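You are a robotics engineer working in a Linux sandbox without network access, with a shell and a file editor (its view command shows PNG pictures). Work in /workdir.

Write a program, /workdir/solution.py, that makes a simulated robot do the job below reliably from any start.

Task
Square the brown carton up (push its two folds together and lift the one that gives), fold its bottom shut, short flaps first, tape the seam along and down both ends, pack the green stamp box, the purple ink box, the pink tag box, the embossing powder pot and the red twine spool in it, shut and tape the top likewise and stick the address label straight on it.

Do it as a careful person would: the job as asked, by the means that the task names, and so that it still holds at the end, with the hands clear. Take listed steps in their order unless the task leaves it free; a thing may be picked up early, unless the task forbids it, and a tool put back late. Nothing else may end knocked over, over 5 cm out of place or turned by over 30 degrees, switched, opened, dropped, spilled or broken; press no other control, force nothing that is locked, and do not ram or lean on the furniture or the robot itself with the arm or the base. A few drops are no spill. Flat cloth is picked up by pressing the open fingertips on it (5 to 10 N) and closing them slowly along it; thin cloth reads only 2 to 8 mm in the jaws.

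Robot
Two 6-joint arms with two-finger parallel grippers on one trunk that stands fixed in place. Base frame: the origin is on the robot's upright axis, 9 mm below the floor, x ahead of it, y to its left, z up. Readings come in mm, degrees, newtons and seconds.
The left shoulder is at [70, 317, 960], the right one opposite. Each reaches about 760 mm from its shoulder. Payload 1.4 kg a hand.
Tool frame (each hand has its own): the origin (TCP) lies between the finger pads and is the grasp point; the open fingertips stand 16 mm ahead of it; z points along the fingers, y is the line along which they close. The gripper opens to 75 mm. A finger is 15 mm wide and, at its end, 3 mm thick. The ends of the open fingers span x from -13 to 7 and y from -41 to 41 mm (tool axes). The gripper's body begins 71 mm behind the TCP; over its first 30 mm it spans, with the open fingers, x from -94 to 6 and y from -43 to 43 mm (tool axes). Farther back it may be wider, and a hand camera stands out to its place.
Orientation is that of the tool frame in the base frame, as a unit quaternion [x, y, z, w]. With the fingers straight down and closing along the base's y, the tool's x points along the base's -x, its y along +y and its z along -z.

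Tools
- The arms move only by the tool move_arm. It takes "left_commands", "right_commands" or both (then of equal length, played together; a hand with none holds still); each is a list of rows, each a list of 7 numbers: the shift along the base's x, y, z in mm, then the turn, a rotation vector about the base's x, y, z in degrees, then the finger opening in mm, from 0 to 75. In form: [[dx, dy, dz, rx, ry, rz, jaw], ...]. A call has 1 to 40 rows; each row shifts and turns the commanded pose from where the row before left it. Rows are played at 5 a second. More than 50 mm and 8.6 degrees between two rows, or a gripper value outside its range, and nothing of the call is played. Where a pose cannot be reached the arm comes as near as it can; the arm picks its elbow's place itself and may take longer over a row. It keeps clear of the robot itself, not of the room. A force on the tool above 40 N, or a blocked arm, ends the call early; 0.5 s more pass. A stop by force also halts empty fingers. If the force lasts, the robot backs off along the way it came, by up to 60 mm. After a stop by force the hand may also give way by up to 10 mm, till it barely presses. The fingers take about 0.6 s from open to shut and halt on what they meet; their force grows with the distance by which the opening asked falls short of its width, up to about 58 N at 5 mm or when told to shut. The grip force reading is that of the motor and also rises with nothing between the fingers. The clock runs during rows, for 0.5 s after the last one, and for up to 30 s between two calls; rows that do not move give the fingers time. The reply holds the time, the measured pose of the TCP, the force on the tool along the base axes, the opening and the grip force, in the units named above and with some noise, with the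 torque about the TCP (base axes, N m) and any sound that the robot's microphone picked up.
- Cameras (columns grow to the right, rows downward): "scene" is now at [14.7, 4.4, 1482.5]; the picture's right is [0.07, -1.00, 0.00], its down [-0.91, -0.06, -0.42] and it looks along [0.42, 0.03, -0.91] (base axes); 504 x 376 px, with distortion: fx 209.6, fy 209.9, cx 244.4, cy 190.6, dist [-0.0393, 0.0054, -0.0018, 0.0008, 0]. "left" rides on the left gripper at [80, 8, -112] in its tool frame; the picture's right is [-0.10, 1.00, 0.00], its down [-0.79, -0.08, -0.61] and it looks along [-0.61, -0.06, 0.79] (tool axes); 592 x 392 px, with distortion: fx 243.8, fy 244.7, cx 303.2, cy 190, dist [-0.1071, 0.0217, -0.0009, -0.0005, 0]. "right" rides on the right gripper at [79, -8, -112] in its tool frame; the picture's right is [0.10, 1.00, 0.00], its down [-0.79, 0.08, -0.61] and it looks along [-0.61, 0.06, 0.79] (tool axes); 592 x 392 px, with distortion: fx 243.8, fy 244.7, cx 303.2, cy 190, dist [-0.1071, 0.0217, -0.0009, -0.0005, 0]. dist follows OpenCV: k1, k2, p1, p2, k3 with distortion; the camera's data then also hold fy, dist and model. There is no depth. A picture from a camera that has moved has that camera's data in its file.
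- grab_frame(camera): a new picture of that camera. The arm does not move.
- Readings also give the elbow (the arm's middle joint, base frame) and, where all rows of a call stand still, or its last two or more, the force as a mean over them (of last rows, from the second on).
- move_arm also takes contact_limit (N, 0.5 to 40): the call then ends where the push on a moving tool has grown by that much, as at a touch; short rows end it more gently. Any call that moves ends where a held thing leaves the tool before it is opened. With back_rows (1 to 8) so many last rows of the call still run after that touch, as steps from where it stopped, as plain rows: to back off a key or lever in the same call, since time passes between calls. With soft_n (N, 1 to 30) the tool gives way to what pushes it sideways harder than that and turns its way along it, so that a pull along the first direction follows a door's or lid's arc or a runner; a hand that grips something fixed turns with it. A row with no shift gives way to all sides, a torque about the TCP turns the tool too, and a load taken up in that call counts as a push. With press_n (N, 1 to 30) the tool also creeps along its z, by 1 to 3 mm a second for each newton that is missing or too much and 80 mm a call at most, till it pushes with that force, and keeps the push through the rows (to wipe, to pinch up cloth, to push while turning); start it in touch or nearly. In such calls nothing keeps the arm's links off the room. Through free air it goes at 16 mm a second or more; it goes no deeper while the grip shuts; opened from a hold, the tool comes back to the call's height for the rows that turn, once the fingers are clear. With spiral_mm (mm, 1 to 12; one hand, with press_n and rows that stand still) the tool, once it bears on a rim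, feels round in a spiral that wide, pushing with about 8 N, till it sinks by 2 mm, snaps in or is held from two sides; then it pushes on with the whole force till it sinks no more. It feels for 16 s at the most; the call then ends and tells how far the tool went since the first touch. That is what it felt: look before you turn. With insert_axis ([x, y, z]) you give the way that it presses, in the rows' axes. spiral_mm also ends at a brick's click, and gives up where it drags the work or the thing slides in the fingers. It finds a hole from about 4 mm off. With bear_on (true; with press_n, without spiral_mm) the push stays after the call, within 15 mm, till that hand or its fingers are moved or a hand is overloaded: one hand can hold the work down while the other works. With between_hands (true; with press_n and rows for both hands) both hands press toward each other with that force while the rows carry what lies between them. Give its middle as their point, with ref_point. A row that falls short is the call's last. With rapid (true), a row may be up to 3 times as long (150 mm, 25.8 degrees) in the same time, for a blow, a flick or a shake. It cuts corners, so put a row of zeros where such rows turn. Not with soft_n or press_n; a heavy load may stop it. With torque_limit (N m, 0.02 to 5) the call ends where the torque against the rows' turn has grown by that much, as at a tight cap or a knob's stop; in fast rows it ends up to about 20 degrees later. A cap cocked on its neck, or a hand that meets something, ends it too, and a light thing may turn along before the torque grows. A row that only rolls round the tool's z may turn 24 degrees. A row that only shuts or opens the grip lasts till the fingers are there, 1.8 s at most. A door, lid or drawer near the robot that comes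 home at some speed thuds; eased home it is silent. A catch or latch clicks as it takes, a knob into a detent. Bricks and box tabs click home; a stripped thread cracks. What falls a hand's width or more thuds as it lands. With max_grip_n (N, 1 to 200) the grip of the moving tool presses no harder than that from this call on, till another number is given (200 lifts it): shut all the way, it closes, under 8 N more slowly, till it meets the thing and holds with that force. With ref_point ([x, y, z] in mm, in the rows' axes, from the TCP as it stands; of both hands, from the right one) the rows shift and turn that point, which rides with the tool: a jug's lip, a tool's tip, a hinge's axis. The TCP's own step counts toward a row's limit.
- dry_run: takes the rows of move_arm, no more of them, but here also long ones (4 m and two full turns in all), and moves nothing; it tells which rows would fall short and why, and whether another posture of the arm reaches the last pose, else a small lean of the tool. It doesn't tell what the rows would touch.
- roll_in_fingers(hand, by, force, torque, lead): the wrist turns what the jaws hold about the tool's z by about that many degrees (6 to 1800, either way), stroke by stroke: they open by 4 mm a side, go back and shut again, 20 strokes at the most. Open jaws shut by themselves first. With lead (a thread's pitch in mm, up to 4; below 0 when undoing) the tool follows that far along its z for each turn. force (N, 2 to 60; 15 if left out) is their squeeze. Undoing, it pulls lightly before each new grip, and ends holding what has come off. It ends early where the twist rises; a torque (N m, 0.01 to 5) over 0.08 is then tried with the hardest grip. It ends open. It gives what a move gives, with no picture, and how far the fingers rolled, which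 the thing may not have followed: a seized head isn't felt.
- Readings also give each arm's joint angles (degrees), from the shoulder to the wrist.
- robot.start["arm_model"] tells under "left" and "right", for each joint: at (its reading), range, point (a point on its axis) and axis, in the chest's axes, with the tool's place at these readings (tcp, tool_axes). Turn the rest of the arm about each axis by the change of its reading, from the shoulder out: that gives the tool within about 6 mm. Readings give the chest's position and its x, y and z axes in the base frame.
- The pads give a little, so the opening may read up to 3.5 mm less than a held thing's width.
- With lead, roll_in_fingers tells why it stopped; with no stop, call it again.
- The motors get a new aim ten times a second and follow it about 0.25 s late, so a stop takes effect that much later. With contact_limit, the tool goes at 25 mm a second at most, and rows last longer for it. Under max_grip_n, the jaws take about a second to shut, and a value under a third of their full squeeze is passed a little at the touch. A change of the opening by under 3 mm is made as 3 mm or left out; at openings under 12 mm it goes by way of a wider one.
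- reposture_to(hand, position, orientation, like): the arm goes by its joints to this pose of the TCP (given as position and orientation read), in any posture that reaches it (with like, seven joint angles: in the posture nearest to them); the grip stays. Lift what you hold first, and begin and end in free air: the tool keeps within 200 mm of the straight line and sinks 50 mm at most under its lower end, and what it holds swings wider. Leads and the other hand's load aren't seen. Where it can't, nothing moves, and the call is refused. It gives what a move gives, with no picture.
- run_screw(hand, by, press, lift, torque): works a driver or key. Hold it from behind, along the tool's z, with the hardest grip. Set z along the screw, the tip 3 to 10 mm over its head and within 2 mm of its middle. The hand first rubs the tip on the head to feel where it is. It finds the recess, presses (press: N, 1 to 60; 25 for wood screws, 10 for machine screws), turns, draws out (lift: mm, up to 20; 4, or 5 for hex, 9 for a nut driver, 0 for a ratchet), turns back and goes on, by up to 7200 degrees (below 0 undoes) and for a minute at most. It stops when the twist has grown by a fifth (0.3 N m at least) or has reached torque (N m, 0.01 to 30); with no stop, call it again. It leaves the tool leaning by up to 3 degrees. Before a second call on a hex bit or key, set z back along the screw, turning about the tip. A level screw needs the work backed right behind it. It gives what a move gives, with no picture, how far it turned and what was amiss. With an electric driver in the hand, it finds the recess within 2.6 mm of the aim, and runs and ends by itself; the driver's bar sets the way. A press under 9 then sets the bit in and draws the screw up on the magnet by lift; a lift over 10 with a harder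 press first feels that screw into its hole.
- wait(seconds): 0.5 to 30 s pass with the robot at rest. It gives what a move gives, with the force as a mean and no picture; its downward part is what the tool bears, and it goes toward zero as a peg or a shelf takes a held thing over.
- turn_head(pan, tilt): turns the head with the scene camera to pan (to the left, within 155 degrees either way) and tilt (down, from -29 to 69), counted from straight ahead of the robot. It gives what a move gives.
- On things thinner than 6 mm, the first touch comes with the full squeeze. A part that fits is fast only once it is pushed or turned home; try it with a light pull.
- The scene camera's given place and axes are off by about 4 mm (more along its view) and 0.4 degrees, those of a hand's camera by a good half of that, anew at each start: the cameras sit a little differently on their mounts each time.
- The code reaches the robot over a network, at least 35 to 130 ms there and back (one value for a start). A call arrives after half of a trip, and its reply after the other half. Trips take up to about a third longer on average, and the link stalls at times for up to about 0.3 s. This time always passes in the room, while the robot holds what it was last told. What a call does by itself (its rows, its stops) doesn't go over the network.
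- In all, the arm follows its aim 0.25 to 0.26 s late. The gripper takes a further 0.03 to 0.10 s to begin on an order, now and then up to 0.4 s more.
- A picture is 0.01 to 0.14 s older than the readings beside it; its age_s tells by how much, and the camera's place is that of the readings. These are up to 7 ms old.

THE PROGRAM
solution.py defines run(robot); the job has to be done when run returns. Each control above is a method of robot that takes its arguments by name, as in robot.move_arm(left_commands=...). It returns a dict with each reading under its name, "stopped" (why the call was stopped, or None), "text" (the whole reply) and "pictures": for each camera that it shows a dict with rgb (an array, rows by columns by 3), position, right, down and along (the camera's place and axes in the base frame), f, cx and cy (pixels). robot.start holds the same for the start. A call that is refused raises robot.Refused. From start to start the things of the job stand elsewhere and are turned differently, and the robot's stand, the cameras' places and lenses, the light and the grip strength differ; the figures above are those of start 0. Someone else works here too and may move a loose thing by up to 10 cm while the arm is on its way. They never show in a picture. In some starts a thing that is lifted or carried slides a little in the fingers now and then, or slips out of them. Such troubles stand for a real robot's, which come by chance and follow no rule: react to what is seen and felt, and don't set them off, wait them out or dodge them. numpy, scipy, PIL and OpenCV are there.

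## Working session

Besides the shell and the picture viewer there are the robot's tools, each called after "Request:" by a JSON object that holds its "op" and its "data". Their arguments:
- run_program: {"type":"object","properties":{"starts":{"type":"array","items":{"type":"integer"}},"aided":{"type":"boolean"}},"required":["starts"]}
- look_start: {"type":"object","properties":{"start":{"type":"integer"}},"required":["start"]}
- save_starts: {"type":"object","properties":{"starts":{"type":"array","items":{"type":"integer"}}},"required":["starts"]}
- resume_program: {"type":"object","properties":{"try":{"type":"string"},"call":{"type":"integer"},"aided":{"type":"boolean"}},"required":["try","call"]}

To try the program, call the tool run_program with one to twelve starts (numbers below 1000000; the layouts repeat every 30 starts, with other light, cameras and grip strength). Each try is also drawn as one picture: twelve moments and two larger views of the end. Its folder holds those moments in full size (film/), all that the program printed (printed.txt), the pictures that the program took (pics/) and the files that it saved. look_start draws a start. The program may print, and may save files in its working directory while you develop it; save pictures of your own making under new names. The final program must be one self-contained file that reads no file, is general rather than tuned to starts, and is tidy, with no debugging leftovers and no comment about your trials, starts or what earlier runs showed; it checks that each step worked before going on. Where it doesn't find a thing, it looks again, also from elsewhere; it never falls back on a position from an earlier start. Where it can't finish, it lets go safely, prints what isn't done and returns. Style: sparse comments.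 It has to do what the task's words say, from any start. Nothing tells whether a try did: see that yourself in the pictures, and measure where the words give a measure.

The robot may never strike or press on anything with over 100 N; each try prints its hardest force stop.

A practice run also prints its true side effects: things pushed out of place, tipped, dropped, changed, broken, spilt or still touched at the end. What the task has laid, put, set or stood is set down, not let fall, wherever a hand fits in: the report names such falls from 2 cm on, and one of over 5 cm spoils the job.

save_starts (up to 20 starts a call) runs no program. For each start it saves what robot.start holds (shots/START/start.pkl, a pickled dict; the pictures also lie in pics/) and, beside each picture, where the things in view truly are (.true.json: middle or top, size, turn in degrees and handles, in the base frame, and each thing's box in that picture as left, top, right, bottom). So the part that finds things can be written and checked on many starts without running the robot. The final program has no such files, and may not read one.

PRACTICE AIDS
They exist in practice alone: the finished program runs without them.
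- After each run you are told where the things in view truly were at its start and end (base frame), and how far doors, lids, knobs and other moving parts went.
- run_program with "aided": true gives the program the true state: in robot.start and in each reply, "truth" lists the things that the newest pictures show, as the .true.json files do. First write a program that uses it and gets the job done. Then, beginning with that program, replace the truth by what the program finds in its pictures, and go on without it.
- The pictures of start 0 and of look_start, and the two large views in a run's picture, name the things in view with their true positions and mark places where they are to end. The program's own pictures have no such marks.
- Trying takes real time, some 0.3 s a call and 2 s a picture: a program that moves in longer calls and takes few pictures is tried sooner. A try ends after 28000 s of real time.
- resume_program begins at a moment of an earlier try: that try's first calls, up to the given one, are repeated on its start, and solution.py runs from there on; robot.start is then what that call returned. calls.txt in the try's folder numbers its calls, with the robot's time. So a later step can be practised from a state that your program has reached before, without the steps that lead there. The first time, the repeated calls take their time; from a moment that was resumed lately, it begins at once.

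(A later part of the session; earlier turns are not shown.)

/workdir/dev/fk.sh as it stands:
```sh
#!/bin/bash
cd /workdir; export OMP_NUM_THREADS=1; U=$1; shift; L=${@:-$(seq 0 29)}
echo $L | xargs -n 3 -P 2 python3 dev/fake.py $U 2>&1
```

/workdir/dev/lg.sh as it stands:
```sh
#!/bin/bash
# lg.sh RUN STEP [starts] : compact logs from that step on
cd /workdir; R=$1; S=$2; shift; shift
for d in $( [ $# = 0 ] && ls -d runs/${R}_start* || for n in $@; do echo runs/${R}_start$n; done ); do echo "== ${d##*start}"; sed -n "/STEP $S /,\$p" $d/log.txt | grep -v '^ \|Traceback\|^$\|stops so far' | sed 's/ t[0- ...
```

Request:
{"op": "run_program", "data": {"starts": [2,19,20,23,22,7], "aided": true}}

```text
start 2: the program ran to its end; ended at 295 s after 181 calls; force stops 0; side effects: none; picture: runs/051_start2/film.png
truly, at the start (base frame, mm): brown carton middle [451.0, 20.0, 746.0], turned -95.0 degrees; green stamp box middle [586.0, 347.0, 765.0], turned -74.0 degrees; brown carton inside top [406.0, 24.0, 822.0], turned -95.0 degrees; purple ink box middle [502.0, 322.0, 763.0], turned -74.0 degrees; pink tag box middle [416.0, 297.0, 761.0], turned -74.0 degrees; embossing powder pot middle [569.0, 257.0, 769.0], turned -74.0 degrees; red twine spool middle [478.0, 230.0, 770.0], turned -74.0 degrees; address label middle [430.0, -503.0, 819.0], turned -88.0 degrees; brown carton back bottom flap middle [348.0, -121.0, 755.0], turned to 0.0 degrees (shut 90.0, open 0.0); brown carton back wall middle [437.0, -130.0, 755.0], turned to 178.0 degrees (shut 90.0, open 0.0); brown carton front bottom flap middle [362.0, 28.0, 746.0], turned to 0.0 degrees (shut 90.0, open 0.0); brown carton left bottom flap middle [369.0, 58.0, 752.0],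 turned to 0.0 degrees (shut 90.0, open 0.0); brown carton left wall middle [454.0, 50.0, 752.0], turned to 2.0 degrees (shut 90.0, open 0.0); brown carton back top flap middle [525.0, -138.0, 755.0], turned to 0.0 degrees (shut 90.0, open 0.0); red tape gun middle [430.0, -290.0, 773.0], turned -18.0 degrees; brown carton front top flap middle [539.0, 11.0, 746.0], turned to 0.0 degrees (shut 90.0, open 0.0)
truly, at the end (base frame, mm): brown carton middle [373.0, 17.0, 870.0], turned -93.0 degrees; green stamp box middle [625.0, 338.0, 765.0], turned -99.0 degrees; purple ink box middle [538.0, 351.0, 763.0], turned -100.0 degrees; pink tag box middle [449.0, 366.0, 761.0], turned -99.0 degrees; embossing powder pot middle [570.0, 263.0, 769.0], turned -99.0 degrees; red twine spool middle [494.0, 295.0, 770.0], turned -93.0 degrees; address label middle [430.0, -503.0, 819.0], turned -88.0 degrees; brown carton front bottom flap middle [400.0, 16.0, 948.0], turned to 45.5 degrees (shut 90.0, open 0.0); brown carton right bottom flap middle [447.0, -55.0, 919.0], turned to 86.7 degrees (shut 90.0, open 0.0); brown carton back bottom flap middle [501.0, 10.0, 950.0], turned to 41.3 degrees (shut 90.0, open 0.0); brown carton left bottom flap middle [453.0, 82.0, 919.0], turned to 87.1 degrees (shut 90.0, open 0.0); brown carton right wall middle [445.0, -94.0, 870.0], turned to 89.3 degrees (shut 90.0, open 0.0); brown carton left wall middle [455.0, 120.0, 870.0], turned to 89.3 degrees (shut 90.0, open 0.0); brown carton back wall middle [527.0, 9.0, 870.0], turned to 90.7 degrees (shut 90.0, open 0.0); brown carton right top flap middle [445.0, -94.0, 785.0], turned to -0.0 degrees (shut 90.0, open 0.0); brown carton front top flap middle [374.0, 17.0, 781.0],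 turned to 1.2 degrees (shut 90.0, open 0.0)
truly, parts that move: brown carton back bottom flap turns from 90 (shut) to 0 (open) degrees: 0 at the start, -1.4 to 90.5 on the way, 41.3 at the end; brown carton back wall turns from 90 (shut) to 0 (open) degrees: 178 at the start, 45 to 178 on the way, 90.7 at the end; brown carton front bottom flap turns from 90 (shut) to 0 (open) degrees: 0 at the start, -1.2 to 90.3 on the way, 45.5 at the end; brown carton left bottom flap turns from 90 (shut) to 0 (open) degrees: 0 at the start, 0 to 99.2 on the way, 87.1 at the end; brown carton left wall turns from 90 (shut) to 0 (open) degrees: 2 at the start, 2 to 103.1 on the way, 89.3 at the end; brown carton back top flap turns from 90 (shut) to 0 (open) degrees: 0 at the start, -0.1 to 0 on the way, -0.1 at the end; brown carton front top flap turns from 90 (shut) to 0 (open) degrees: 0 at the start, 0 to 3.7 on the way, 1.2 at the end; brown carton left top flap turns from 90 (shut) to 0 (open) degrees: 0 at the start, 0 to 1.4 on the way, 1.2 at the end
reached 4 181 294.9

start 19: the program ran to its end; ended at 445 s after 281 calls; force stops 0; side effects: tape gun was pushed out of place; picture: runs/051_start19/film.png
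truly, at the start (base frame, mm): brown carton middle [368.0, 172.0, 732.0], turned -106.0 degrees; green stamp box middle [423.0, 560.0, 751.0], turned -3.0 degrees; brown carton inside top [325.0, 184.0, 809.0], turned -106.0 degrees; purple ink box middle [418.0, 472.0, 749.0], turned -3.0 degrees; pink tag box middle [414.0, 382.0, 747.0], turned -3.0 degrees; embossing powder pot middle [502.0, 514.0, 755.0], turned -3.0 degrees; red twine spool middle [498.0, 419.0, 756.0], turned -3.0 degrees; address label middle [396.0, -319.0, 805.0], turned -107.0 degrees; brown carton back bottom flap middle [242.0, 52.0, 741.0], turned to 0.0 degrees (shut 90.0, open 0.0); brown carton back wall middle [328.0, 28.0, 741.0], turned to 178.0 degrees (shut 90.0, open 0.0); brown carton back top flap middle [413.0, 4.0, 741.0], turned to 0.0 degrees (shut 90.0, open 0.0); brown carton front bottom flap middle [283.0, 196.0, 732.0], turned to 0.0 degrees (shut 90.0, open 0.0); brown carton left bottom flap middle [295.0, 224.0, 738.0], turned to 0.0 degrees (shut 90.0, open 0.0); brown carton left wall middle [376.0, 201.0, 738.0], turned to 2.0 degrees (shut 90.0, open 0.0); red tape gun middle [431.0, -143.0, 759.0], turned 2.0 degrees; brown carton front top flap middle [454.0, 148.0, 732.0], turned to 0.0 degrees (shut 90.0, open 0.0)
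truly, at the end (base frame, mm): brown carton middle [358.0, 67.0, 857.0], turned -84.0 degrees; green stamp box middle [423.0, 560.0, 751.0], turned -3.0 degrees; purple ink box middle [418.0, 472.0, 749.0], turned -3.0 degrees; pink tag box middle [414.0, 382.0, 747.0], turned -3.0 degrees; embossing powder pot middle [502.0, 514.0, 755.0], turned -3.0 degrees; red twine spool middle [498.0, 419.0, 756.0], turned -3.0 degrees; address label middle [402.0, -328.0, 805.0], turned -118.0 degrees; brown carton front bottom flap middle [385.0, 70.0, 934.0], turned to 45.0 degrees (shut 90.0, open 0.0); brown carton right bottom flap middle [442.0, 6.0, 906.0], turned to 86.8 degrees (shut 90.0, open 0.0); brown carton back bottom flap middle [486.0, 79.0, 936.0], turned to 40.6 degrees (shut 90.0, open 0.0); brown carton left bottom flap middle [426.0, 143.0, 905.0], turned to 87.1 degrees (shut 90.0, open 0.0); brown carton right wall middle [446.0, -32.0, 857.0], turned to 89.3 degrees (shut 90.0, open 0.0); brown carton left wall middle [423.0, 181.0, 857.0], turned to 89.3 degrees (shut 90.0, open 0.0); brown carton back wall middle [511.0, 82.0, 857.0], turned to 90.7 degrees (shut 90.0, open 0.0); brown carton right top flap middle [446.0, -31.0, 772.0], turned to 0.2 degrees (shut 90.0, open 0.0); brown carton front top flap middle [359.0, 67.0, 768.0], turned to 1.2 degrees (shut 90.0, open 0.0)
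truly, parts that move: brown carton back bottom flap turns from 90 (shut) to 0 (open) degrees: 0 at the start, -1.5 to 90.5 on the way, 40.6 at the end; brown carton back wall turns from 90 (shut) to 0 (open) degrees: 178 at the start, 45 to 178 on the way, 90.7 at the end; brown carton back top flap turns from 90 (shut) to 0 (open) degrees: 0 at the start, -0.4 to 0.5 on the way, -0.4 at the end; brown carton front bottom flap turns from 90 (shut) to 0 (open) degrees: 0 at the start, -1.2 to 90.3 on the way, 45 at the end; brown carton left bottom flap turns from 90 (shut) to 0 (open) degrees: 0 at the start, 0 to 96.4 on the way, 87.1 at the end; brown carton left wall turns from 90 (shut) to 0 (open) degrees: 2 at the start, 2 to 96.4 on the way, 89.3 at the end; brown carton front top flap turns from 90 (shut) to 0 (open) degrees: 0 at the start, 0 to 1.3 on the way, 1.2 at the end; brown carton left top flap turns from 90 (shut) to 0 (open) degrees: 0 at the start, 0 to 0 on the way, 0 at the end
reached 4 281 445.0

start 20: the program ran to its end; ended at 251 s after 153 calls; force stops 0; side effects: none; picture: runs/051_start20/film.png
truly, at the start (base frame, mm): brown carton middle [415.0, 203.0, 744.0], turned -60.0 degrees; green stamp box middle [517.0, 477.0, 764.0], turned -91.0 degrees; brown carton inside top [376.0, 180.0, 821.0], turned -60.0 degrees; purple ink box middle [429.0, 478.0, 762.0], turned -91.0 degrees; pink tag box middle [339.0, 479.0, 760.0], turned -91.0 degrees; embossing powder pot middle [475.0, 396.0, 768.0], turned -91.0 degrees; red twine spool middle [380.0, 397.0, 769.0], turned -91.0 degrees; address label middle [474.0, -327.0, 818.0], turned -70.0 degrees; brown carton back bottom flap middle [414.0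, 28.0, 754.0], turned to 0.0 degrees (shut 90.0, open 0.0); brown carton front bottom flap middle [338.0, 158.0, 744.0], turned to 0.0 degrees (shut 90.0, open 0.0); brown carton left bottom flap middle [326.0, 186.0, 751.0], turned to 0.0 degrees (shut 90.0, open 0.0); brown carton back wall middle [491.0, 73.0, 754.0], turned to 178.0 degrees (shut 90.0, open 0.0); brown carton left wall middle [399.0, 229.0, 751.0], turned to 2.0 degrees (shut 90.0, open 0.0); order goods board middle [425.0, 442.0, 748.0], turned -91.0 degrees; red tape gun middle [516.0, -134.0, 772.0], turned 0.0 degrees; brown carton back top flap middle [567.0, 118.0, 754.0], turned to 0.0 degrees (shut 90.0, open 0.0)
truly, at the end (base frame, mm): brown carton middle [359.0, 65.0, 869.0], turned -88.0 degrees; green stamp box middle [517.0, 477.0, 764.0], turned -91.0 degrees; purple ink box middle [429.0, 478.0, 762.0], turned -91.0 degrees; pink tag box middle [339.0, 479.0, 760.0], turned -91.0 degrees; embossing powder pot middle [475.0, 396.0, 768.0], turned -91.0 degrees; red twine spool middle [380.0, 397.0, 769.0], turned -91.0 degrees; address label middle [474.0, -327.0, 818.0], turned -70.0 degrees; brown carton front bottom flap middle [386.0, 66.0, 947.0], turned to 45.4 degrees (shut 90.0, open 0.0); brown carton right bottom flap middle [439.0, -2.0, 918.0], turned to 86.9 degrees (shut 90.0, open 0.0); brown carton back bottom flap middle [488.0, 67.0, 949.0], turned to 41.1 degrees (shut 90.0, open 0.0); brown carton left bottom flap middle [434.0, 135.0, 918.0], turned to 87.2 degrees (shut 90.0, open 0.0); brown carton right wall middle [439.0, -40.0, 869.0], turned to 89.2 degrees (shut 90.0, open 0.0); brown carton left wall middle [433.0, 173.0, 869.0], turned to 89.2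 degrees (shut 90.0, open 0.0); brown carton back wall middle [513.0, 68.0, 869.0], turned to 90.8 degrees (shut 90.0, open 0.0); brown carton right top flap middle [439.0, -40.0, 784.0], turned to 0.1 degrees (shut 90.0, open 0.0); brown carton front top flap middle [360.0, 65.0, 780.0], turned to 1.2 degrees (shut 90.0, open 0.0)
truly, parts that move: brown carton back bottom flap turns from 90 (shut) to 0 (open) degrees: 0 at the start, -1.5 to 90.5 on the way, 41.1 at the end; brown carton front bottom flap turns from 90 (shut) to 0 (open) degrees: 0 at the start, -0.6 to 90.3 on the way, 45.4 at the end; brown carton left bottom flap turns from 90 (shut) to 0 (open) degrees: 0 at the start, 0 to 98.1 on the way, 87.2 at the end; brown carton back wall turns from 90 (shut) to 0 (open) degrees: 178 at the start, 45 to 178 on the way, 90.8 at the end; brown carton left wall turns from 90 (shut) to 0 (open) degrees: 2 at the start, 2 to 102.1 on the way, 89.2 at the end; brown carton back top flap turns from 90 (shut) to 0 (open) degrees: 0 at the start, -0.1 to 0.5 on the way, -0.1 at the end; brown carton left top flap turns from 90 (shut) to 0 (open) degrees: 0 at the start, 0 to 0.1 on the way, 0.1 at the end; brown carton front top flap turns from 90 (shut) to 0 (open) degrees: 0 at the start, 0 to 1.2 on the way, 1.2 at the end
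reached 4 153 250.8

start 23: the program ran to its end; ended at 315 s after 201 calls; force stops 0; side effects: tape gun was pushed out of place; picture: runs/051_start23/film.png
truly, at the start (base frame, mm): brown carton middle [413.0, 216.0, 750.0], turned -67.0 degrees; green stamp box middle [441.0, 412.0, 769.0], turned -172.0 degrees; brown carton inside top [373.0, 198.0, 827.0], turned -67.0 degrees; purple ink box middle [429.0, 499.0, 767.0], turned -172.0 degrees; pink tag box middle [417.0, 589.0, 765.0], turned -172.0 degrees; embossing powder pot middle [354.0, 443.0, 773.0], turned -172.0 degrees; red twine spool middle [341.0, 537.0, 774.0], turned -172.0 degrees; address label middle [570.0, -276.0, 823.0], turned -61.0 degrees; brown carton back bottom flap middle [391.0, 43.0, 759.0], turned to 0.0 degrees (shut 90.0, open 0.0); brown carton front bottom flap middle [332.0, 181.0, 750.0], turned to 0.0 degrees (shut 90.0, open 0.0); brown carton left bottom flap middle [324.0, 210.0, 756.0], turned to 0.0 degrees (shut 90.0, open 0.0); brown carton back wall middle [473.0, 78.0, 759.0], turned to 178.0 degrees (shut 90.0, open 0.0); brown carton left wall middle [402.0, 243.0, 756.0], turned to 2.0 degrees (shut 90.0, open 0.0); red tape gun middle [481.0, -89.0, 777.0], turned 5.0 degrees; order goods board middle [393.0, 499.0, 753.0], turned -172.0 degrees; brown carton back top flap middle [554.0, 113.0, 759.0], turned to 0.0 degrees (shut 90.0, open 0.0)
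truly, at the end (base frame, mm): brown carton middle [371.0, 103.0, 875.0], turned -77.0 degrees; green stamp box middle [441.0, 412.0, 769.0], turned -172.0 degrees; purple ink box middle [429.0, 499.0, 767.0], turned -172.0 degrees; pink tag box middle [417.0, 589.0, 765.0], turned -172.0 degrees; embossing powder pot middle [354.0, 443.0, 773.0], turned -172.0 degrees; red twine spool middle [341.0, 537.0, 774.0], turned -172.0 degrees; address label middle [571.0, -277.0, 823.0], turned -60.0 degrees; brown carton right bottom flap middle [461.0, 52.0, 924.0], turned to 86.7 degrees (shut 90.0, open 0.0); brown carton front bottom flap middle [397.0, 109.0, 952.0], turned to 45.5 degrees (shut 90.0, open 0.0); brown carton back bottom flap middle [496.0, 130.0, 954.0], turned to 41.3 degrees (shut 90.0, open 0.0); brown carton left bottom flap middle [430.0, 186.0, 923.0], turned to 87.1 degrees (shut 90.0, open 0.0); brown carton right wall middle [469.0, 15.0, 875.0], turned to 89.3 degrees (shut 90.0, open 0.0); brown carton left wall middle [422.0, 224.0, 875.0], turned to 89.3 degrees (shut 90.0, open 0.0); brown carton back wall middle [521.0, 136.0, 875.0], turned to 90.7 degrees (shut 90.0, open 0.0); brown carton right top flap middle [469.0, 16.0, 790.0], turned to 0.7 degrees (shut 90.0, open 0.0); brown carton front top flap middle [371.0, 103.0, 786.0], turned to 1.3 degrees (shut 90.0, open 0.0)
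truly, parts that move: brown carton back bottom flap turns from 90 (shut) to 0 (open) degrees: 0 at the start, -1.5 to 90.5 on the way, 41.3 at the end; brown carton front bottom flap turns from 90 (shut) to 0 (open) degrees: 0 at the start, -1.1 to 90.3 on the way, 45.5 at the end; brown carton left bottom flap turns from 90 (shut) to 0 (open) degrees: 0 at the start, 0 to 98.6 on the way, 87.1 at the end; brown carton back wall turns from 90 (shut) to 0 (open) degrees: 178 at the start, 45 to 178 on the way, 90.7 at the end; brown carton left wall turns from 90 (shut) to 0 (open) degrees: 2 at the start, 2 to 97.1 on the way, 89.3 at the end; brown carton back top flap turns from 90 (shut) to 0 (open) degrees: 0 at the start, -1.1 to 0 on the way, -0 at the end; brown carton left top flap turns from 90 (shut) to 0 (open) degrees: 0 at the start, 0 to 0 on the way, 0 at the end; brown carton front top flap turns from 90 (shut) to 0 (open) degrees: 0 at the start, 0 to 1.4 on the way, 1.3 at the end
reached 4 201 314.5

start 22: the program ran to its end; ended at 364 s after 198 calls; force stops 1, the hardest at 40 N; side effects: none; picture: runs/051_start22/film.png
truly, at the start (base frame, mm): brown carton middle [427.0, 162.0, 751.0], turned -1.0 degrees; green stamp box middle [511.0, 445.0, 770.0], turned -84.0 degrees; brown carton inside top [426.0, 117.0, 828.0], turned -1.0 degrees; purple ink box middle [423.0, 436.0, 768.0], turned -84.0 degrees; pink tag box middle [334.0, 427.0, 766.0], turned -84.0 degrees; embossing powder pot middle [477.0, 360.0, 774.0], turned -84.0 degrees; red twine spool middle [383.0, 350.0, 775.0], turned -84.0 degrees; address label middle [491.0, -367.0, 824.0], turned -91.0 degrees; brown carton left bottom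 flap middle [396.0, 78.0, 757.0], turned to 0.0 degrees (shut 90.0, open 0.0); order goods board middle [423.0, 400.0, 754.0], turned -84.0 degrees; brown carton front bottom flap middle [426.0, 73.0, 751.0], turned to 0.0 degrees (shut 90.0, open 0.0); brown carton left top flap middle [398.0, 247.0, 757.0], turned to 0.0 degrees (shut 90.0, open 0.0); brown carton left wall middle [397.0, 162.0, 757.0], turned to 2.0 degrees (shut 90.0, open 0.0); brown carton front top flap middle [428.0, 251.0, 751.0], turned to 0.0 degrees (shut 90.0, open 0.0); brown carton back bottom flap middle [576.0, 71.0, 760.0], turned to 0.0 degrees (shut 90.0, open 0.0); brown carton back top flap middle [578.0, 249.0, 760.0], turned to 0.0 degrees (shut 90.0, open 0.0)
truly, at the end (base frame, mm): brown carton middle [400.0, 124.0, 751.0], turned -90.0 degrees; green stamp box middle [511.0, 445.0, 770.0], turned -84.0 degrees; brown carton inside top [356.0, 124.0, 828.0], turned -90.0 degrees; purple ink box middle [423.0, 436.0, 768.0], turned -84.0 degrees; pink tag box middle [334.0, 427.0, 766.0], turned -84.0 degrees; embossing powder pot middle [485.0, 374.0, 774.0], turned -81.0 degrees; red twine spool middle [383.0, 350.0, 775.0], turned -84.0 degrees; address label middle [491.0, -367.0, 824.0], turned -91.0 degrees; brown carton back wall middle [400.0, -24.0, 776.0], turned to 172.0 degrees (shut 90.0, open 0.0); brown carton back bottom flap middle [311.0, -24.0, 776.0], turned to -0.0 degrees (shut 90.0, open 0.0); brown carton back top flap middle [489.0, -25.0, 775.0], turned to 0.1 degrees (shut 90.0, open 0.0); brown carton left wall middle [400.0, 155.0, 765.0], turned to 8.0 degrees (shut 90.0, open 0.0); brown carton right bottom flap middle [315.0, -55.0, 762.0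], turned to 0.6 degrees (shut 90.0, open 0.0); brown carton front bottom flap middle [312.0, 124.0, 751.0], turned to 0.0 degrees (shut 90.0, open 0.0); brown carton left bottom flap middle [315.0, 155.0, 765.0], turned to 0.3 degrees (shut 90.0, open 0.0); brown carton front top flap middle [489.0, 124.0, 751.0], turned to 0.5 degrees (shut 90.0, open 0.0)
truly, parts that move: brown carton left bottom flap turns from 90 (shut) to 0 (open) degrees: 0 at the start, 0 to 0.3 on the way, 0.3 at the end; brown carton front bottom flap turns from 90 (shut) to 0 (open) degrees: 0 at the start, 0 to 0.1 on the way, 0 at the end; brown carton left top flap turns from 90 (shut) to 0 (open) degrees: 0 at the start, 0 to 0.4 on the way, 0.1 at the end; brown carton left wall turns from 90 (shut) to 0 (open) degrees: 2 at the start, 2 to 43.8 on the way, 8 at the end; brown carton front top flap turns from 90 (shut) to 0 (open) degrees: 0 at the start, 0 to 0.5 on the way, 0.5 at the end; brown carton back bottom flap turns from 90 (shut) to 0 (open) degrees: 0 at the start, 0 to 0.5 on the way, -0 at the end; brown carton back top flap turns from 90 (shut) to 0 (open) degrees: 0 at the start, 0 to 0.1 on the way, 0.1 at the end; brown carton back wall turns from 90 (shut) to 0 (open) degrees: 178 at the start, 136.2 to 178 on the way, 172 at the end
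FAILED 1 198 Failed('the carton does not open')

start 7: the program ran to its end; ended at 223 s after 147 calls; force stops 0; side effects: none; picture: runs/051_start7/film.png
truly, at the start (base frame, mm): brown carton middle [467.0, 240.0, 733.0], turned 30.0 degrees; green stamp box middle [468.0, 586.0, 752.0], turned -88.0 degrees; brown carton inside top [489.0, 201.0, 809.0], turned 30.0 degrees; purple ink box middle [380.0, 582.0, 750.0], turned -88.0 degrees; pink tag box middle [290.0, 578.0, 748.0], turned -88.0 degrees; embossing powder pot middle [430.0, 502.0, 756.0], turned -88.0 degrees; red twine spool middle [335.0, 498.0, 757.0], turned -88.0 degrees; address label middle [579.0, -161.0, 806.0], turned -79.0 degrees; brown carton left bottom flap middle [483.0, 151.0, 739.0], turned to 0.0 degrees (shut 90.0, open 0.0); brown carton left wall middle [440.0, 225.0, 739.0], turned to 2.0 degrees (shut 90.0, open 0.0); order goods board middle [378.0, 546.0, 736.0], turned -88.0 degrees; brown carton front bottom flap middle [511.0, 163.0, 733.0], turned to 0.0 degrees (shut 90.0, open 0.0); brown carton left top flap middle [398.0, 298.0, 739.0], turned to 0.0 degrees (shut 90.0, open 0.0); red tape gun middle [560.0, -16.0, 760.0], turned 17.0 degrees; brown carton front top flap middle [422.0, 317.0, 733.0], turned to 0.0 degrees (shut 90.0, open 0.0); label feeder middle [604.0, -156.0, 768.0], turned -79.0 degrees
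truly, at the end (base frame, mm): brown carton middle [361.0, 205.0, 733.0], turned -89.0 degrees; green stamp box middle [468.0, 586.0, 752.0], turned -88.0 degrees; brown carton inside top [316.0, 203.0, 809.0], turned -89.0 degrees; purple ink box middle [380.0, 582.0, 750.0], turned -88.0 degrees; pink tag box middle [290.0, 578.0, 748.0], turned -88.0 degrees; embossing powder pot middle [430.0, 502.0, 756.0], turned -88.0 degrees; red twine spool middle [335.0, 498.0, 757.0], turned -88.0 degrees; address label middle [579.0, -161.0, 806.0], turned -79.0 degrees; brown carton back bottom flap middle [273.0, 157.0, 879.0], turned to 0.4 degrees (shut 90.0, open 0.0); brown carton back wall middle [362.0, 159.0, 879.0], turned to 107.7 degrees (shut 90.0, open 0.0); brown carton back top flap middle [451.0, 161.0, 879.0], turned to 0.5 degrees (shut 90.0, open 0.0)
truly, parts that move: brown carton left bottom flap turns from 90 (shut) to 0 (open) degrees: 0 at the start, 0 to 0.4 on the way, 0.3 at the end; brown carton left wall turns from 90 (shut) to 0 (open) degrees: 2 at the start, 2 to 135 on the way, 72.3 at the end; brown carton front bottom flap turns from 90 (shut) to 0 (open) degrees: 0 at the start, 0 to 0.1 on the way, 0.1 at the end; brown carton left top flap turns from 90 (shut) to 0 (open) degrees: 0 at the start, 0 to 0.4 on the way, 0.3 at the end; brown carton front top flap turns from 90 (shut) to 0 (open) degrees: 0 at the start, 0 to 0.3 on the way, 0.3 at the end; brown carton back wall turns from 90 (shut) to 0 (open) degrees: 178 at the start, 45 to 178 on the way, 107.7 at the end; brown carton back top flap turns from 90 (shut) to 0 (open) degrees: 0 at the start, 0 to 0.5 on the way, 0.5 at the end; brown carton back bottom flap turns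 from 90 (shut) to 0 (open) degrees: 0 at the start, 0 to 0.5 on the way, 0.4 at the end
FAILED 2 147 Failed('the carton is not to be seen')
```

```bash
cd /workdir; W=125 dev/lg.sh 051 1 20 7 23 | awk '/crack/{printf "%s:%.0f/%.0f ", $3,$4,$5; next} {print}'
```

```text
== 20
59 STEP 1 square the carton up
63 ok 0.62 [442.7 140.6 741.5 -59] [376.0, 180.0, 821.0] -60 LW=2
69 ok 0.68 [406.3 115.3 742.4 -89] [372.0, 188.0, 821.0] -90 LW=2
73 ok 0.67 [405.6 114.8 741.9 -89.4] [372.0, 188.0, 821.0] -90 LW=2
9:32/357 12:41/334 83 ok 0.64 [412.6 73.8 742.4 -81.7] [370.0, 141.0, 821.0] -82 LW=2
87 ok 0.63 [414.6 74.8 742 -81.2] [370.0, 141.0, 821.0] -82 LW=2
93 ok 0.71 [406.1 118 742.4 -91.6] [375.0, 194.0, 821.0] -92 LW=2
97 ok 0.69 [405 118.7 742.1 -92] [375.0, 194.0, 821.0] -92 LW=2
9:25/367 12:27/366 15:29/365 18:31/365 21:34/363 24:41/362 108 bend 88.00 [-2 63.3 -0.8] [-2.8 -150.2 147.9]
109 bend 96 [-2.3 63.2 -0.7] [-2.5 -141.2 147.3]
111 bend 148 [0.6 193.1 220.7] [4.1 -31.6 104.8]
116 ok 0.74 [409.6 121.1 742.2 -93.6 4.2 -0.1 -0 0.6 0.6] [374.0, 128.0, 821.0] -94 LW=85
116 STEP 2 stand it bottom up
118 ok 0.72 [412.3 122.9 742.5 -93.5 5.5 -0.9 -0 0.3 3] [374.0, 128.0, 821.0] -94 LW=85
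121 clamp [1.6 111.1 2.9] [-0.2 -108.4 1.5]
125 ok 0.55 [429.4 67.8 740.5 90.4 -3 0.7 0.4 0.6 0.5] [444.0, 75.0, 914.0] -85 LW=82
125 STEP 3 fold its bottom shut
127 ok 0.61 [435.6 69 743.7 95.8 -6.8 1.5 -0.4 -1.1 0.5] [444.0, 75.0, 914.0] -85 LW=82
132 ok 0.61 [433.4 68.5 740.7 93.6 -3.2 69.6 1.1 74.3 -3.6] [441.0, 70.0, 914.0] -87 LB=71 LW=87 RB=76
136 ok 0.72 [434.3 68.7 739.8 93.3 -3 70.2 1.4 73.8 -3.8] [441.0, 70.0, 914.0] -87 LB=71 LW=87 RB=76
140 holder [-31.1 2.8 -10.6]
142 long [2.6 -104.4 5]
147 ok 0.68 [433.9 68.1 740.5 92.9 -3.1 78.7 0.9 86.1 43.9] [442.0, 69.0, 914.0] -88 BB=45 LB=84 LW=87 RB=88
149 long [-16 -105.8 7.2]
153 ok 0.68 [429.2 68.3 740.9 92 -1.2 81.9 45.7 85.4 40.7] [436.0, 67.0, 914.0] -88 BB=41 FB=45 LB=87 LW=89 RB=86
== 7
59 STEP 1 square the carton up
63 ok 0.74 [522.3 277.9 727.3 29.5] [489.0, 201.0, 809.0] 30 LW=2
69 ok 0.71 [507.6 257.7 728.1 -0.7] [442.0, 212.0, 809.0] 0 LW=2
73 ok 0.71 [507.8 256.6 727.9 -0.7] [442.0, 212.0, 809.0] 0 LW=2
79 ok 0.62 [426.6 225.5 729.3 -23.7] [349.0, 213.0, 809.0] -23 LW=2
83 ok 0.63 [426.3 224.7 729.3 -23.8] [349.0, 213.0, 809.0] -23 LW=2
89 ok 0.66 [420 231.7 729.4 -70.6] [362.0, 287.0, 809.0] -70 LW=2
93 ok 0.67 [419.7 232.2 729.2 -70.6] [362.0, 287.0, 809.0] -70 LW=2
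99 ok 0.71 [424.8 233.9 729.4 -97.3] [400.0, 312.0, 809.0] -97 LW=2
103 ok 0.66 [426.3 233.7 729.7 -96.8] [400.0, 312.0, 809.0] -97 LW=2
9:24/368 12:26/368 15:28/367 18:30/367 21:33/366 113 bend 88.00 [-0.3 61.9 -0.8] [0.6 -154.9 149.8]
114 bend 96 [-0.4 61.6 -1] [1.4 -143.9 148.9]
116 bend 148 [-1.4 191.5 220.8] [6 -27.8 106.2]
121 ok 0.77 [432.8 246.8 728.9 -102 3.8 -0.9 -0 0.7 0.9] [397.0, 259.0, 809.0] -101 LW=85
121 STEP 2 stand it bottom up
123 ok 0.78 [433.6 246.2 730 -101.3 4.2 -0.8 -0 0.6 2.5] LW=85
126 !! {'left hand out of reach, approached as far as the arm can': "row 23 (row 23: the arm would meet the robot's body; sho
126 clamp [-144 112.1 9] [-161 -97.4 11.1]
130 NO 0.16 [440 160 729.7 104.3 0 -0.8 -0 0.6 2.5] LW=72
137 NO 0.16 [440 160 729.7 104.3 0 -0.8 -0 0.6 2.5] [316.0, 203.0, 809.0] -89 
142 NO 0.20 [440 160 729.7 104.3 0 -0.8 -0 0.6 2.5] [316.0, 203.0, 809.0] -89 
147 NO 0.19 [440 160 729.7 104.3 0 -0.8 -0 0.6 2.5] [316.0, 203.0, 809.0] -89 
<run_path>.Failed: the carton is not to be seen
== 23
59 STEP 1 square the carton up
63 ok 0.60 [445 147.4 749.1 -66.1] [373.0, 198.0, 827.0] -67 LW=2
69 ok 0.61 [470.2 65.2 746.9 -97.4] [433.0, 147.0, 827.0] -98 LW=2
73 ok 0.60 [470.7 65.5 746.4 -97.2] [433.0, 147.0, 827.0] -98 LW=2
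81 ok 0.58 [455.4 51.8 747 -94] [415.0, 132.0, 827.0] -95 LW=2
85 ok 0.60 [457.2 52.5 746.5 -94.3] [415.0, 132.0, 827.0] -95 LW=2
93 ok 0.56 [426 38.5 746.6 -92.5] [382.0, 117.0, 827.0] -93 LW=2
97 ok 0.59 [426.7 38.6 746.2 -92.3] [382.0, 117.0, 827.0] -93 LW=2
105 ok 0.54 [415.1 14 746.3 -91] [368.0, 92.0, 827.0] -91 LW=2
109 ok 0.59 [415.4 14.9 746.4 -91] [368.0, 92.0, 827.0] -91 LW=2
117 ok 0.53 [393.5 -10.3 746.4 -90.1] [346.0, 66.0, 827.0] -91 LW=2
121 ok 0.57 [393.7 -9.5 747.1 -90] [346.0, 66.0, 827.0] -91 LW=2
129 ok 0.51 [374.8 -31.4 746.9 -87.6] [324.0, 43.0, 827.0] -88 LW=2
133 ok 0.54 [374.4 -31.5 747.7 -87.6] [324.0, 43.0, 827.0] -88 LW=2
139 ok 0.66 [463.5 56.3 746.9 -100.1] [428.0, 140.0, 827.0] -100 LW=2
143 ok 0.67 [462.2 56.6 746.4 -99.9] [428.0, 140.0, 827.0] -100 LW=2
9:32/360 12:33/359 15:35/358 18:37/358 21:37/358 24:40/359 27:45/358 155 bend 88.00 [0.9 165.3 0.2] [1.7 -48.1 155.7]
156 bend 96 [1.1 165.4 0.4] [1.4 -29.7 155.6]
158 bend 148 [-0.7 296.5 218.1] [7.2 76.7 116.3]
163 ok 0.78 [484.2 151.2 747.3 -99.4 2.6 -0.2 -0 0.8 0.3] [436.0, 163.0, 827.0] -100 LW=86
163 STEP 2 stand it bottom up
165 ok 0.76 [483.9 150.7 747 -99.6 2.7 -0.2 -0 0.7 0.9] LW=86
169 clamp [1.3 111.3 12.6] [5.2 -110.9 15.2]
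173 ok 0.78 [457.8 121.6 745.2 103.5 -4.3 -0.4 -2.5 -0.3 0.7] [451.0, 127.0, 919.0] -76 LW=85
173 STEP 3 fold its bottom shut
175 ok 0.73 [455.7 121.6 747.9 103.6 -4.5 0.7 -3.2 -0.8 1.2] [451.0, 127.0, 919.0] -76 LW=85
180 ok 0.65 [453.7 119.8 746.2 104 -3 71.8 -1.6 67.5 -2.2] [449.0, 123.0, 919.0] -76 LB=71 LW=87 RB=69
184 ok 0.77 [455.2 119.8 746 103.6 -2.9 73.6 -1.9 67.4 -1.4] [449.0, 123.0, 919.0] -76 LB=71 LW=87 RB=69
188 holder [-30.1 1.4 -10.3]
190 long [2.9 -106.3 7.2]
195 ok 0.72 [455.2 119.9 745.3 103.6 -2.9 82.4 -2.2 86.1 44.5] [451.0, 124.0, 919.0] -76 BB=45 LB=84 LW=87 RB=88
197 long [-16.6 -107.5 9]
201 ok 0.69 [449.7 119 745.6 102.6 -0.9 95.3 45.1 79.4 50.1] [445.0, 120.0, 919.0] -77 BB=41 FB=45 LB=87 LW=89 RB=86
```

```bash
cd /workdir && ls runs/051_start23/*.jpg | tr '\n' ' ' | sed 's#runs/051_start23/##g'; python3 -c "
import cv2,numpy as np
ims=[cv2.imread(f'runs/051_start23/f{n:03d}_carton.jpg')[:,:400] for n in (63,69,85,133)]+[cv2.imread(f'runs/051_start23/f{n:03d}_carton.jpg')[:,:400] for n in (143,163)]
cv2.imwrite('v/m.png',np.vstack([np.hstack(ims[:3]),np.hstack(ims[3:])]))"; W=110 dev/lg.sh 051 0 23 | sed -n 2,12p
```

```text
f059_address.jpg f059_carton.jpg f059_embossing.jpg f059_green.jpg f059_pink.jpg f059_purple.jpg f059_red.jpg f059_tape.jpg f059_tray.jpg f063_carton.jpg f069_carton.jpg f073_carton.jpg f081_carton.jpg f085_carton.jpg f093_carton.jpg f097_carton.jpg f105_carton.jpg f109_carton.jpg f117_carton.jpg f121_carton.jpg f129_carton.jpg f133_carton.jpg f139_carton.jpg f143_carton.jpg f163_carton.jpg f165_carton.jpg f173_carton.jpg f175_carton.jpg f180_carton.jpg f184_carton.jpg f195_carton.jpg f201_carton.jpg 0 STEP 0 look at the bench
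59 cal [0.9 0.1 -0.2 -1.5 -3.6 0.2] [-0.6 0.5 -0.2 -3.2 1.8 0.4]
59 ok 0.64 [447.8 147.3 743.1 -66.5] [373.0, 198.0, 827.0] -67 
59 fit tape gun ok 0.56 [394.2 -115.9 774.7 5.3] 
59 fit address label ok 0.66 [571.5 -277.5 822.7 29] [([570.0, -276.0, 823.0], -61.0)]
59 fit tray ok 0.71 [396.5 495.1 746.4 6.9] 
59 fit green stamp box ok 0.78 [444.6 411.9 751.1 7.6] [([441.0, 412.0, 769.0], -172.0)]
59 fit purple ink box ok 0.67 [433.3 499.3 750.8 7.4] [([429.0, 499.0, 767.0], -172.0)]
59 fit pink tag box ok 0.61 [419.8 588.3 751.4 8.6] [([417.0, 589.0, 765.0], -172.0)]
59 fit embossing powder pot ok 0.78 [357.5 442.5 750.9 6.9] [([354.0, 443.0, 773.0], -172.0)]
59 fit red twine spool ok 0.41 [344.8 537.1 752.8 6.9] [([341.0, 537.0, 774.0], -172.0)]
```

View /workdir/v/m.png

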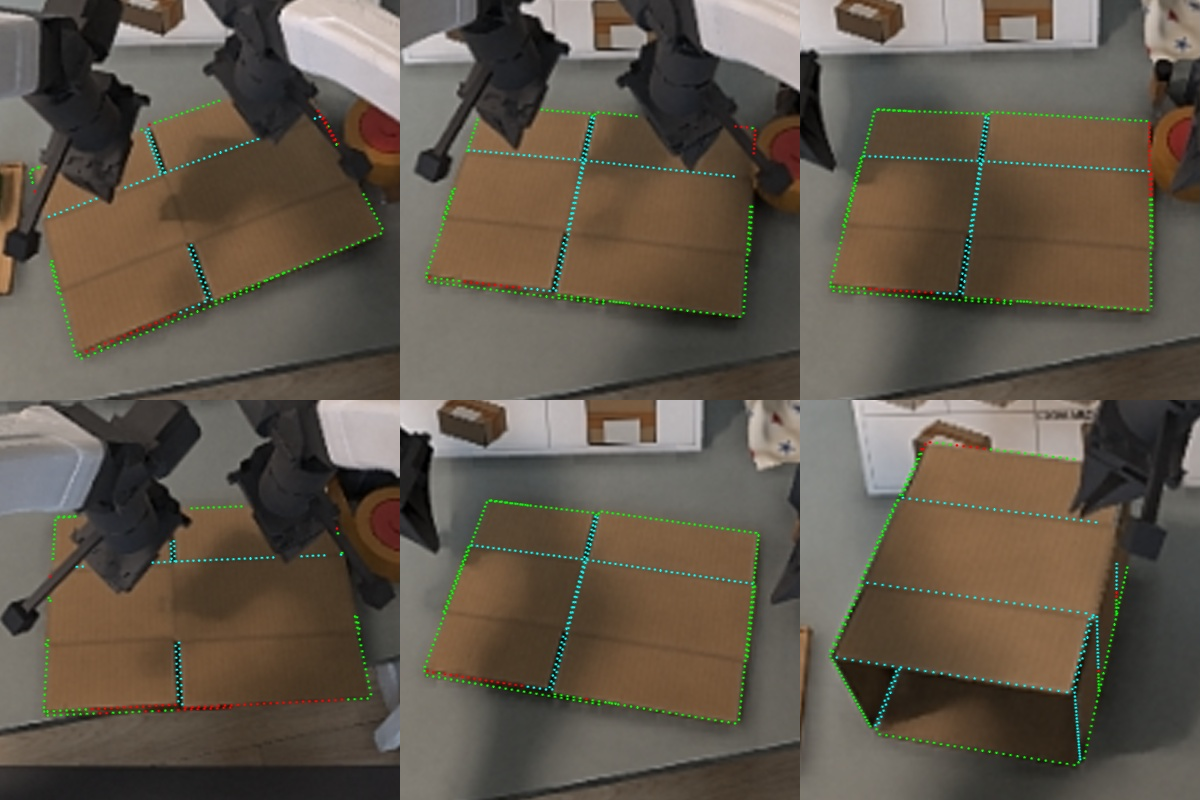

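```bash
cd /workdir && export OMP_NUM_THREADS=1; (python3 dev/t12.py 2 19 | cut -c1-60) & python3 dev/t12.py 20 23 | cut -c1-60; wait; FROM=1 dev/fk.sh 1 23 19 22 2 | cut -c1-300; W=100 dev/lg.sh 051 1 19 22 2| awk '/crack/{printf "%s:%.0f/%.0f ", $3,$4,$5; next} {print}' | sed 's/ \[[0-9.]*, [^]]*\]//; s/ LW=2$//' | awk '/STEP 2/{skip=1} /^==/{skip=0} !skip' | cut -c1-110
```

```text
2 | 21s | car 0.65 -6,-0,-3,-0 | tap 0.62 -5,-0,-3,-0 | add 
19 | 23s | car 0.69 -4,-0,-2,-0 | tap 0.62 -3,2,-4,-1 | add 
20 | 18s | car 0.68 -10,2,-2,0 | tap 0.58 -6,1,-5,0 | add 0.
2 t99 c42 p51 [455.  15.   1.] drag77,14,9 flat515,-41,3 s14 | 1 l pot -6 play135 | 1 l spool -7 play135 | 1 r back 0 crack108
23 t102 c42 p51 [440. 120.  11.] drag23,-88,-31 flat470,57,-7 s16 | 1 l back 0 play135 | 1 r turn 0 play135 | 1 r gun -10 play135
19 t104 c43 p51 [450.  80.   7.] drag120,-138,24 flat465,-38,7 s0 | 1 r gun -34 drag94 | 1 r label -4 crack119
22 t111 c46 p57 [455.  15.   1.] drag-97,-87,-44 drag0,16,-48 flat410,85,-4 s130 | 1 l pot 0 crack108
== 19
59 STEP 1 square the carton up
63 ok 0.67 [345.3 100.2 727.7 -106.2] -106
70 ok 0.68 [439.2 -26.1 728.6 -96.1] -96
74 ok 0.66 [439.5 -25.3 727.5 -96] -96
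80 ok 0.67 [463.6 -41.2 727.9 -89.2] -89
84 ok 0.66 [464.2 -40.7 727.4 -89.1] -89
90 ok 0.69 [460.7 -40.5 728.1 -85.9] -86
94 ok 0.69 [460.7 -40.5 727.7 -85.9] -86
100 ok 0.69 [464.2 -41.4 728.4 -85.5] -85
104 ok 0.69 [464.8 -40.7 727.1 -85.6] -85
110 ok 0.68 [463.1 -41.6 727.9 -84.6] -85
114 ok 0.68 [463.1 -41.9 727.3 -84.8] -85
120 ok 0.67 [462.5 -41.2 727.5 -84] -84
124 ok 0.73 [461.3 -39.3 727.5 -83.7] -84
132 ok 0.69 [458.8 -57.4 727.6 -85] -85
136 ok 0.69 [459.4 -59.4 727.3 -85.3] -85
142 ok 0.70 [467.5 -42 728.2 -83.3] -83
146 ok 0.70 [466.6 -41 727.6 -83.5] -83
154 ok 0.69 [462.9 -65.4 727.6 -83.3] -84
158 ok 0.69 [463.5 -67.3 727.7 -84.2] -84
164 ok 0.71 [467.6 -41.9 727.8 -81.6] -82
168 ok 0.71 [465.2 -39.8 728.8 -81.4] -82
176 ok 0.69 [467 -57.4 728.8 -80.3] -81
180 ok 0.71 [463.6 -58.1 730.3 -81.6] -81
188 ok 0.69 [466.9 -65.1 729.6 -80.5] -81
192 ok 0.69 [464.7 -65.6 730.5 -82] -81
200 ok 0.70 [470 -70.7 729.5 -82.6] -82
204 ok 0.71 [471 -70.1 729.6 -82] -82
212 ok 0.70 [471.1 -75.8 730.8 -84.3] -83
216 ok 0.71 [476.5 -77.3 727.4 -83.6] -83
222 ok 0.71 [469.8 -43.1 728 -80.6] -81
226 ok 0.72 [468 -41.3 728.9 -80.4] -81
9:34/355 12:38/355 15:41/353 18:42/353 21:44/353 236 bend 88.00 [1.6 176.8 -0.9] [2.9 -31.2 155.9]
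237 bend 96 [1.6 176.9 -0.8] [3 -13.7 155.5]
239 bend 148 [0.9 309.3 218.6] [5.4 74.8 112.7]
244 ok 0.71 [455.6 43.2 727.3 -81.6 3.4 1.6 0 -0.2 -0.9] -82 LW=86
== 22
59 STEP 1 square the carton up
63 ok 0.71 [507.5 155.7 744.1 -1.3] -1
69 ok 0.57 [417.5 62.1 745.9 -43] -43
73 ok 0.62 [417 61.8 745.6 -43] -43
79 ok 0.67 [418.4 77.3 747.1 -90.3] -90
83 ok 0.66 [419.3 77.6 746.1 -90.4] -90
89 ok 0.66 [415.4 83.9 745.9 -92.3] -92
93 ok 0.69 [414.3 83.2 745.6 -92.6] -92
9:26/368 12:27/368 15:29/367 18:33/366 21:35/367 103 !! {'stopped': 'stopped in row 19 (left hand): the force 
103 bend 88.00 [6.4 157.4 0.9] [0.4 -177.2 104.6]
104 bend 96 [6.4 159.1 0.9] [-4.8 -159.9 121.2]
106 bend 148 [3.6 289.2 217.9] [-3.1 57.1 50.6]
111 NO 0.12 [416.4 128.7 745.6 -92.6 3 0 0 0 0] -93 LW=12
111 NO 0.25 [415.1 100.3 745.6 -92.6 25 0 0 0 0] -93 LW=12
111 NO 0.33 [413.9 74 745.6 -92.6 50 0 0 0 0] -93 LW=12
111 ok 0.70 [412.5 114.7 746.1 -93 75.7 0.1 0.8 1.2 2.1] -93 LW=12
115 ok 0.61 [412.5 114 745.3 -92.9 75.7 0.1 0.3 1.1 1.7] -93 LW=12
117 bend 88.00 [-1.7 149.7 10.1] [-4 -41 134]
118 bend 96 [-1.6 150 10.3] [-8.1 -36.3 112.7]
120 bend 148 [4.3 280 218.9] [-4.7 46 51.3]
125 NO 0.14 [414.4 150.3 745.3 -92.9 3 0 0 0 0] -92 LW=10
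125 NO 0.27 [412.9 122 745.3 -92.9 25 0 0 0 0] -92 LW=10
125 NO 0.33 [411.6 95.7 745.3 -92.9 50 0 0 0 0] -92 LW=10
125 ok 0.70 [410.4 91.3 746 -92.4 78.5 -0.1 -0.6 1.8 2.6] -92 LW=10
129 ok 0.66 [409.8 90.9 747.2 -92.2 79.2 0 0.7 1.4 1.5] -92 LW=10
131 bend 88.00 [-5.6 154.2 8.7] [-4.5 -35.7 134.9]
132 bend 96 [-5.6 154.6 8.5] [-6.9 -31.2 113.3]
134 bend 148 [3 285.9 219.1] [-3.2 50.6 50.4]
139 NO 0.10 [411.4 131.8 747.2 -92.2 3 0 0 0 0] -92 LW=9
139 NO 0.21 [410.3 103.5 747.2 -92.2 25 0 0 0 0] -92 LW=9
139 NO 0.35 [409.3 77.2 747.2 -92.2 50 0 0 0 0] -92 LW=9
139 ok 0.71 [409 79.1 746.5 -91.7 78.8 -0.3 -0.6 2 2.5] -92 LW=9
143 ok 0.67 [408.3 78.8 747.4 -91.5 79.4 -0.2 0.2 1.4 1.6] -92 LW=9
145 bend 88.00 [-6.1 155.7 8.6] [-4.2 -36.1 133.9]
146 bend 96 [-6 155.8 8.5] [-7.7 -31 114.8]
148 bend 148 [2.1 287.3 218.2] [-5.1 52.9 51.7]
153 NO 0.14 [409.5 121 747.4 -91.5 3 0 0 0 0] -91 LW=10
153 NO 0.21 [408.7 92.6 747.4 -91.5 25 0 0 0 0] -91 LW=10
153 NO 0.35 [408 66.3 747.4 -91.5 50 0 0 0 0] -91 LW=10
153 ok 0.68 [408 66.9 746.3 -91.1 78.7 -0.2 -0.3 2.1 2.3] -91 LW=10
157 ok 0.63 [407.6 66.9 747.4 -91.1 79.3 -0.2 0.4 1.5 1.4] -91 LW=10
159 bend 88.00 [-6.2 155.9 8.7] [-4.6 -33.4 135]
160 bend 96 [-6.2 155.9 8.6] [-6.2 -28.5 116.4]
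162 bend 148 [1.8 285.6 218.5] [-3.5 53.9 53]
167 NO 0.15 [408.4 109.1 747.4 -91.1 3 0 0 0 0] -90 LW=9
167 NO 0.23 [407.8 80.8 747.4 -91.1 25 0 0 0 0] -90 LW=9
167 NO 0.26 [407.4 54.5 747.4 -91.1 50 0 0 0 0] -90 LW=9
167 ok 0.64 [407 57.7 746.7 -90.6 79 -0.2 -0.6 2.1 2.4] -90 LW=9
171 ok 0.61 [406.2 57.2 747.9 -90.5 79.8 -0.2 -0 1.3 1.3] -90 LW=9
173 bend 88.00 [-6 159 8.3] [-3.2 -32.7 134.8]
174 bend 96 [-5.3 160.3 8.5] [-5.6 -27.1 117]
176 bend 148 [1.6 290.5 216.9] [-2.9 58.5 53.7]
181 NO 0.14 [406.6 103.9 747.9 -90.5 3 0 0 0 0] -90 LW=9
181 NO 0.22 [406.4 75.5 747.9 -90.5 25 0 0 0 0] -90 LW=9
181 NO 0.25 [406.1 49.2 747.9 -90.5 50 0 0 0 0] -90 LW=9
181 ok 0.62 [407.6 53.4 746.8 -90.6 79.5 -0.3 -0.5 2 2.3] -90 LW=9
185 ok 0.60 [407.3 53 747.7 -90.6 80.1 -0.4 -0.1 1.6 1.6] -90 LW=9
187 bend 88.00 [-7.5 156.5 8.5] [-2.5 -33.4 135.9]
188 bend 96 [-7.4 156.5 8.6] [-5.6 -28.1 118.2]
190 bend 148 [2.5 284.3 219.6] [-4.4 53.4 53.7]
195 NO 0.15 [407.8 95.9 747.7 -90.6 3 0 0 0 0] -90 LW=8
195 NO 0.21 [407.5 67.5 747.7 -90.6 25 0 0 0 0] -90 LW=8
195 NO 0.28 [407.2 41.2 747.7 -90.6 50 0 0 0 0] -90 LW=8
195 ok 0.61 [407.9 45.8 746.7 -90.2 80.8 -0.2 -0.8 2 2.4] -90 LW=8
195 ok 0.48 [411.5 44.5 749 -88.2] -90 LW=8
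198 ok 0.62 [408 45.8 746.6 -90.3 80.8 -0.6 -1.1 2.4 2.4] -90 LW=8
<run_path>.Failed: the carton does not open
== 2
59 STEP 1 square the carton up
63 ok 0.65 [438.4 -54.4 741.8 -95.4] -95
70 ok 0.41 [407.6 167.3 742.1 -93.1] -93
74 ok 0.49 [406.4 166.6 742.5 -93.5] -93
82 ok 0.48 [407 180.1 742.9 -93.9] -94
86 ok 0.51 [406.9 180.5 742.9 -94] -94
9:29/360 12:29/360 15:31/358 18:32/358 21:33/358 24:35/358 27:36/357 101 ok 0.50 [405.6 173.2 742.9 -94.4] -94
105 ok 0.50 [405.3 173 742.9 -94.5] -94
9:23/369 12:26/369 15:27/368 18:27/367 21:29/367 24:32/367 27:36/366 117 bend 88.00 [-4.6 49.1 5.4] [1.1 -153.
118 bend 96 [-4.7 49.1 5.3] [0.7 -143.7 146.3]
120 bend 148 [0.1 179.2 220.3] [4.2 -46.3 106.8]
125 ok 0.52 [398.2 131.4 745.4 -100.3 4.8 0.9 0 1.2 2.4] -100 LW=86
125 NO 0.19 [398 80.4 742.9 -94.5 25 0 0 0 0] -100 LW=86
125 NO 0.04 [395.9 54.2 742.9 -94.5 50 0 0 0 0] -100 LW=86
125 NO 0.04 [394.9 40.9 742.9 -94.5 70 0 0 0 0] -100 LW=86
125 NO 0.22 [405.3 173 742.9 -94.5] -100 LW=86
128 ok 0.50 [398.7 132.9 743.7 -101.1 4.1 1.4 -0.2 1.8 1.5] -100 LW=86
```

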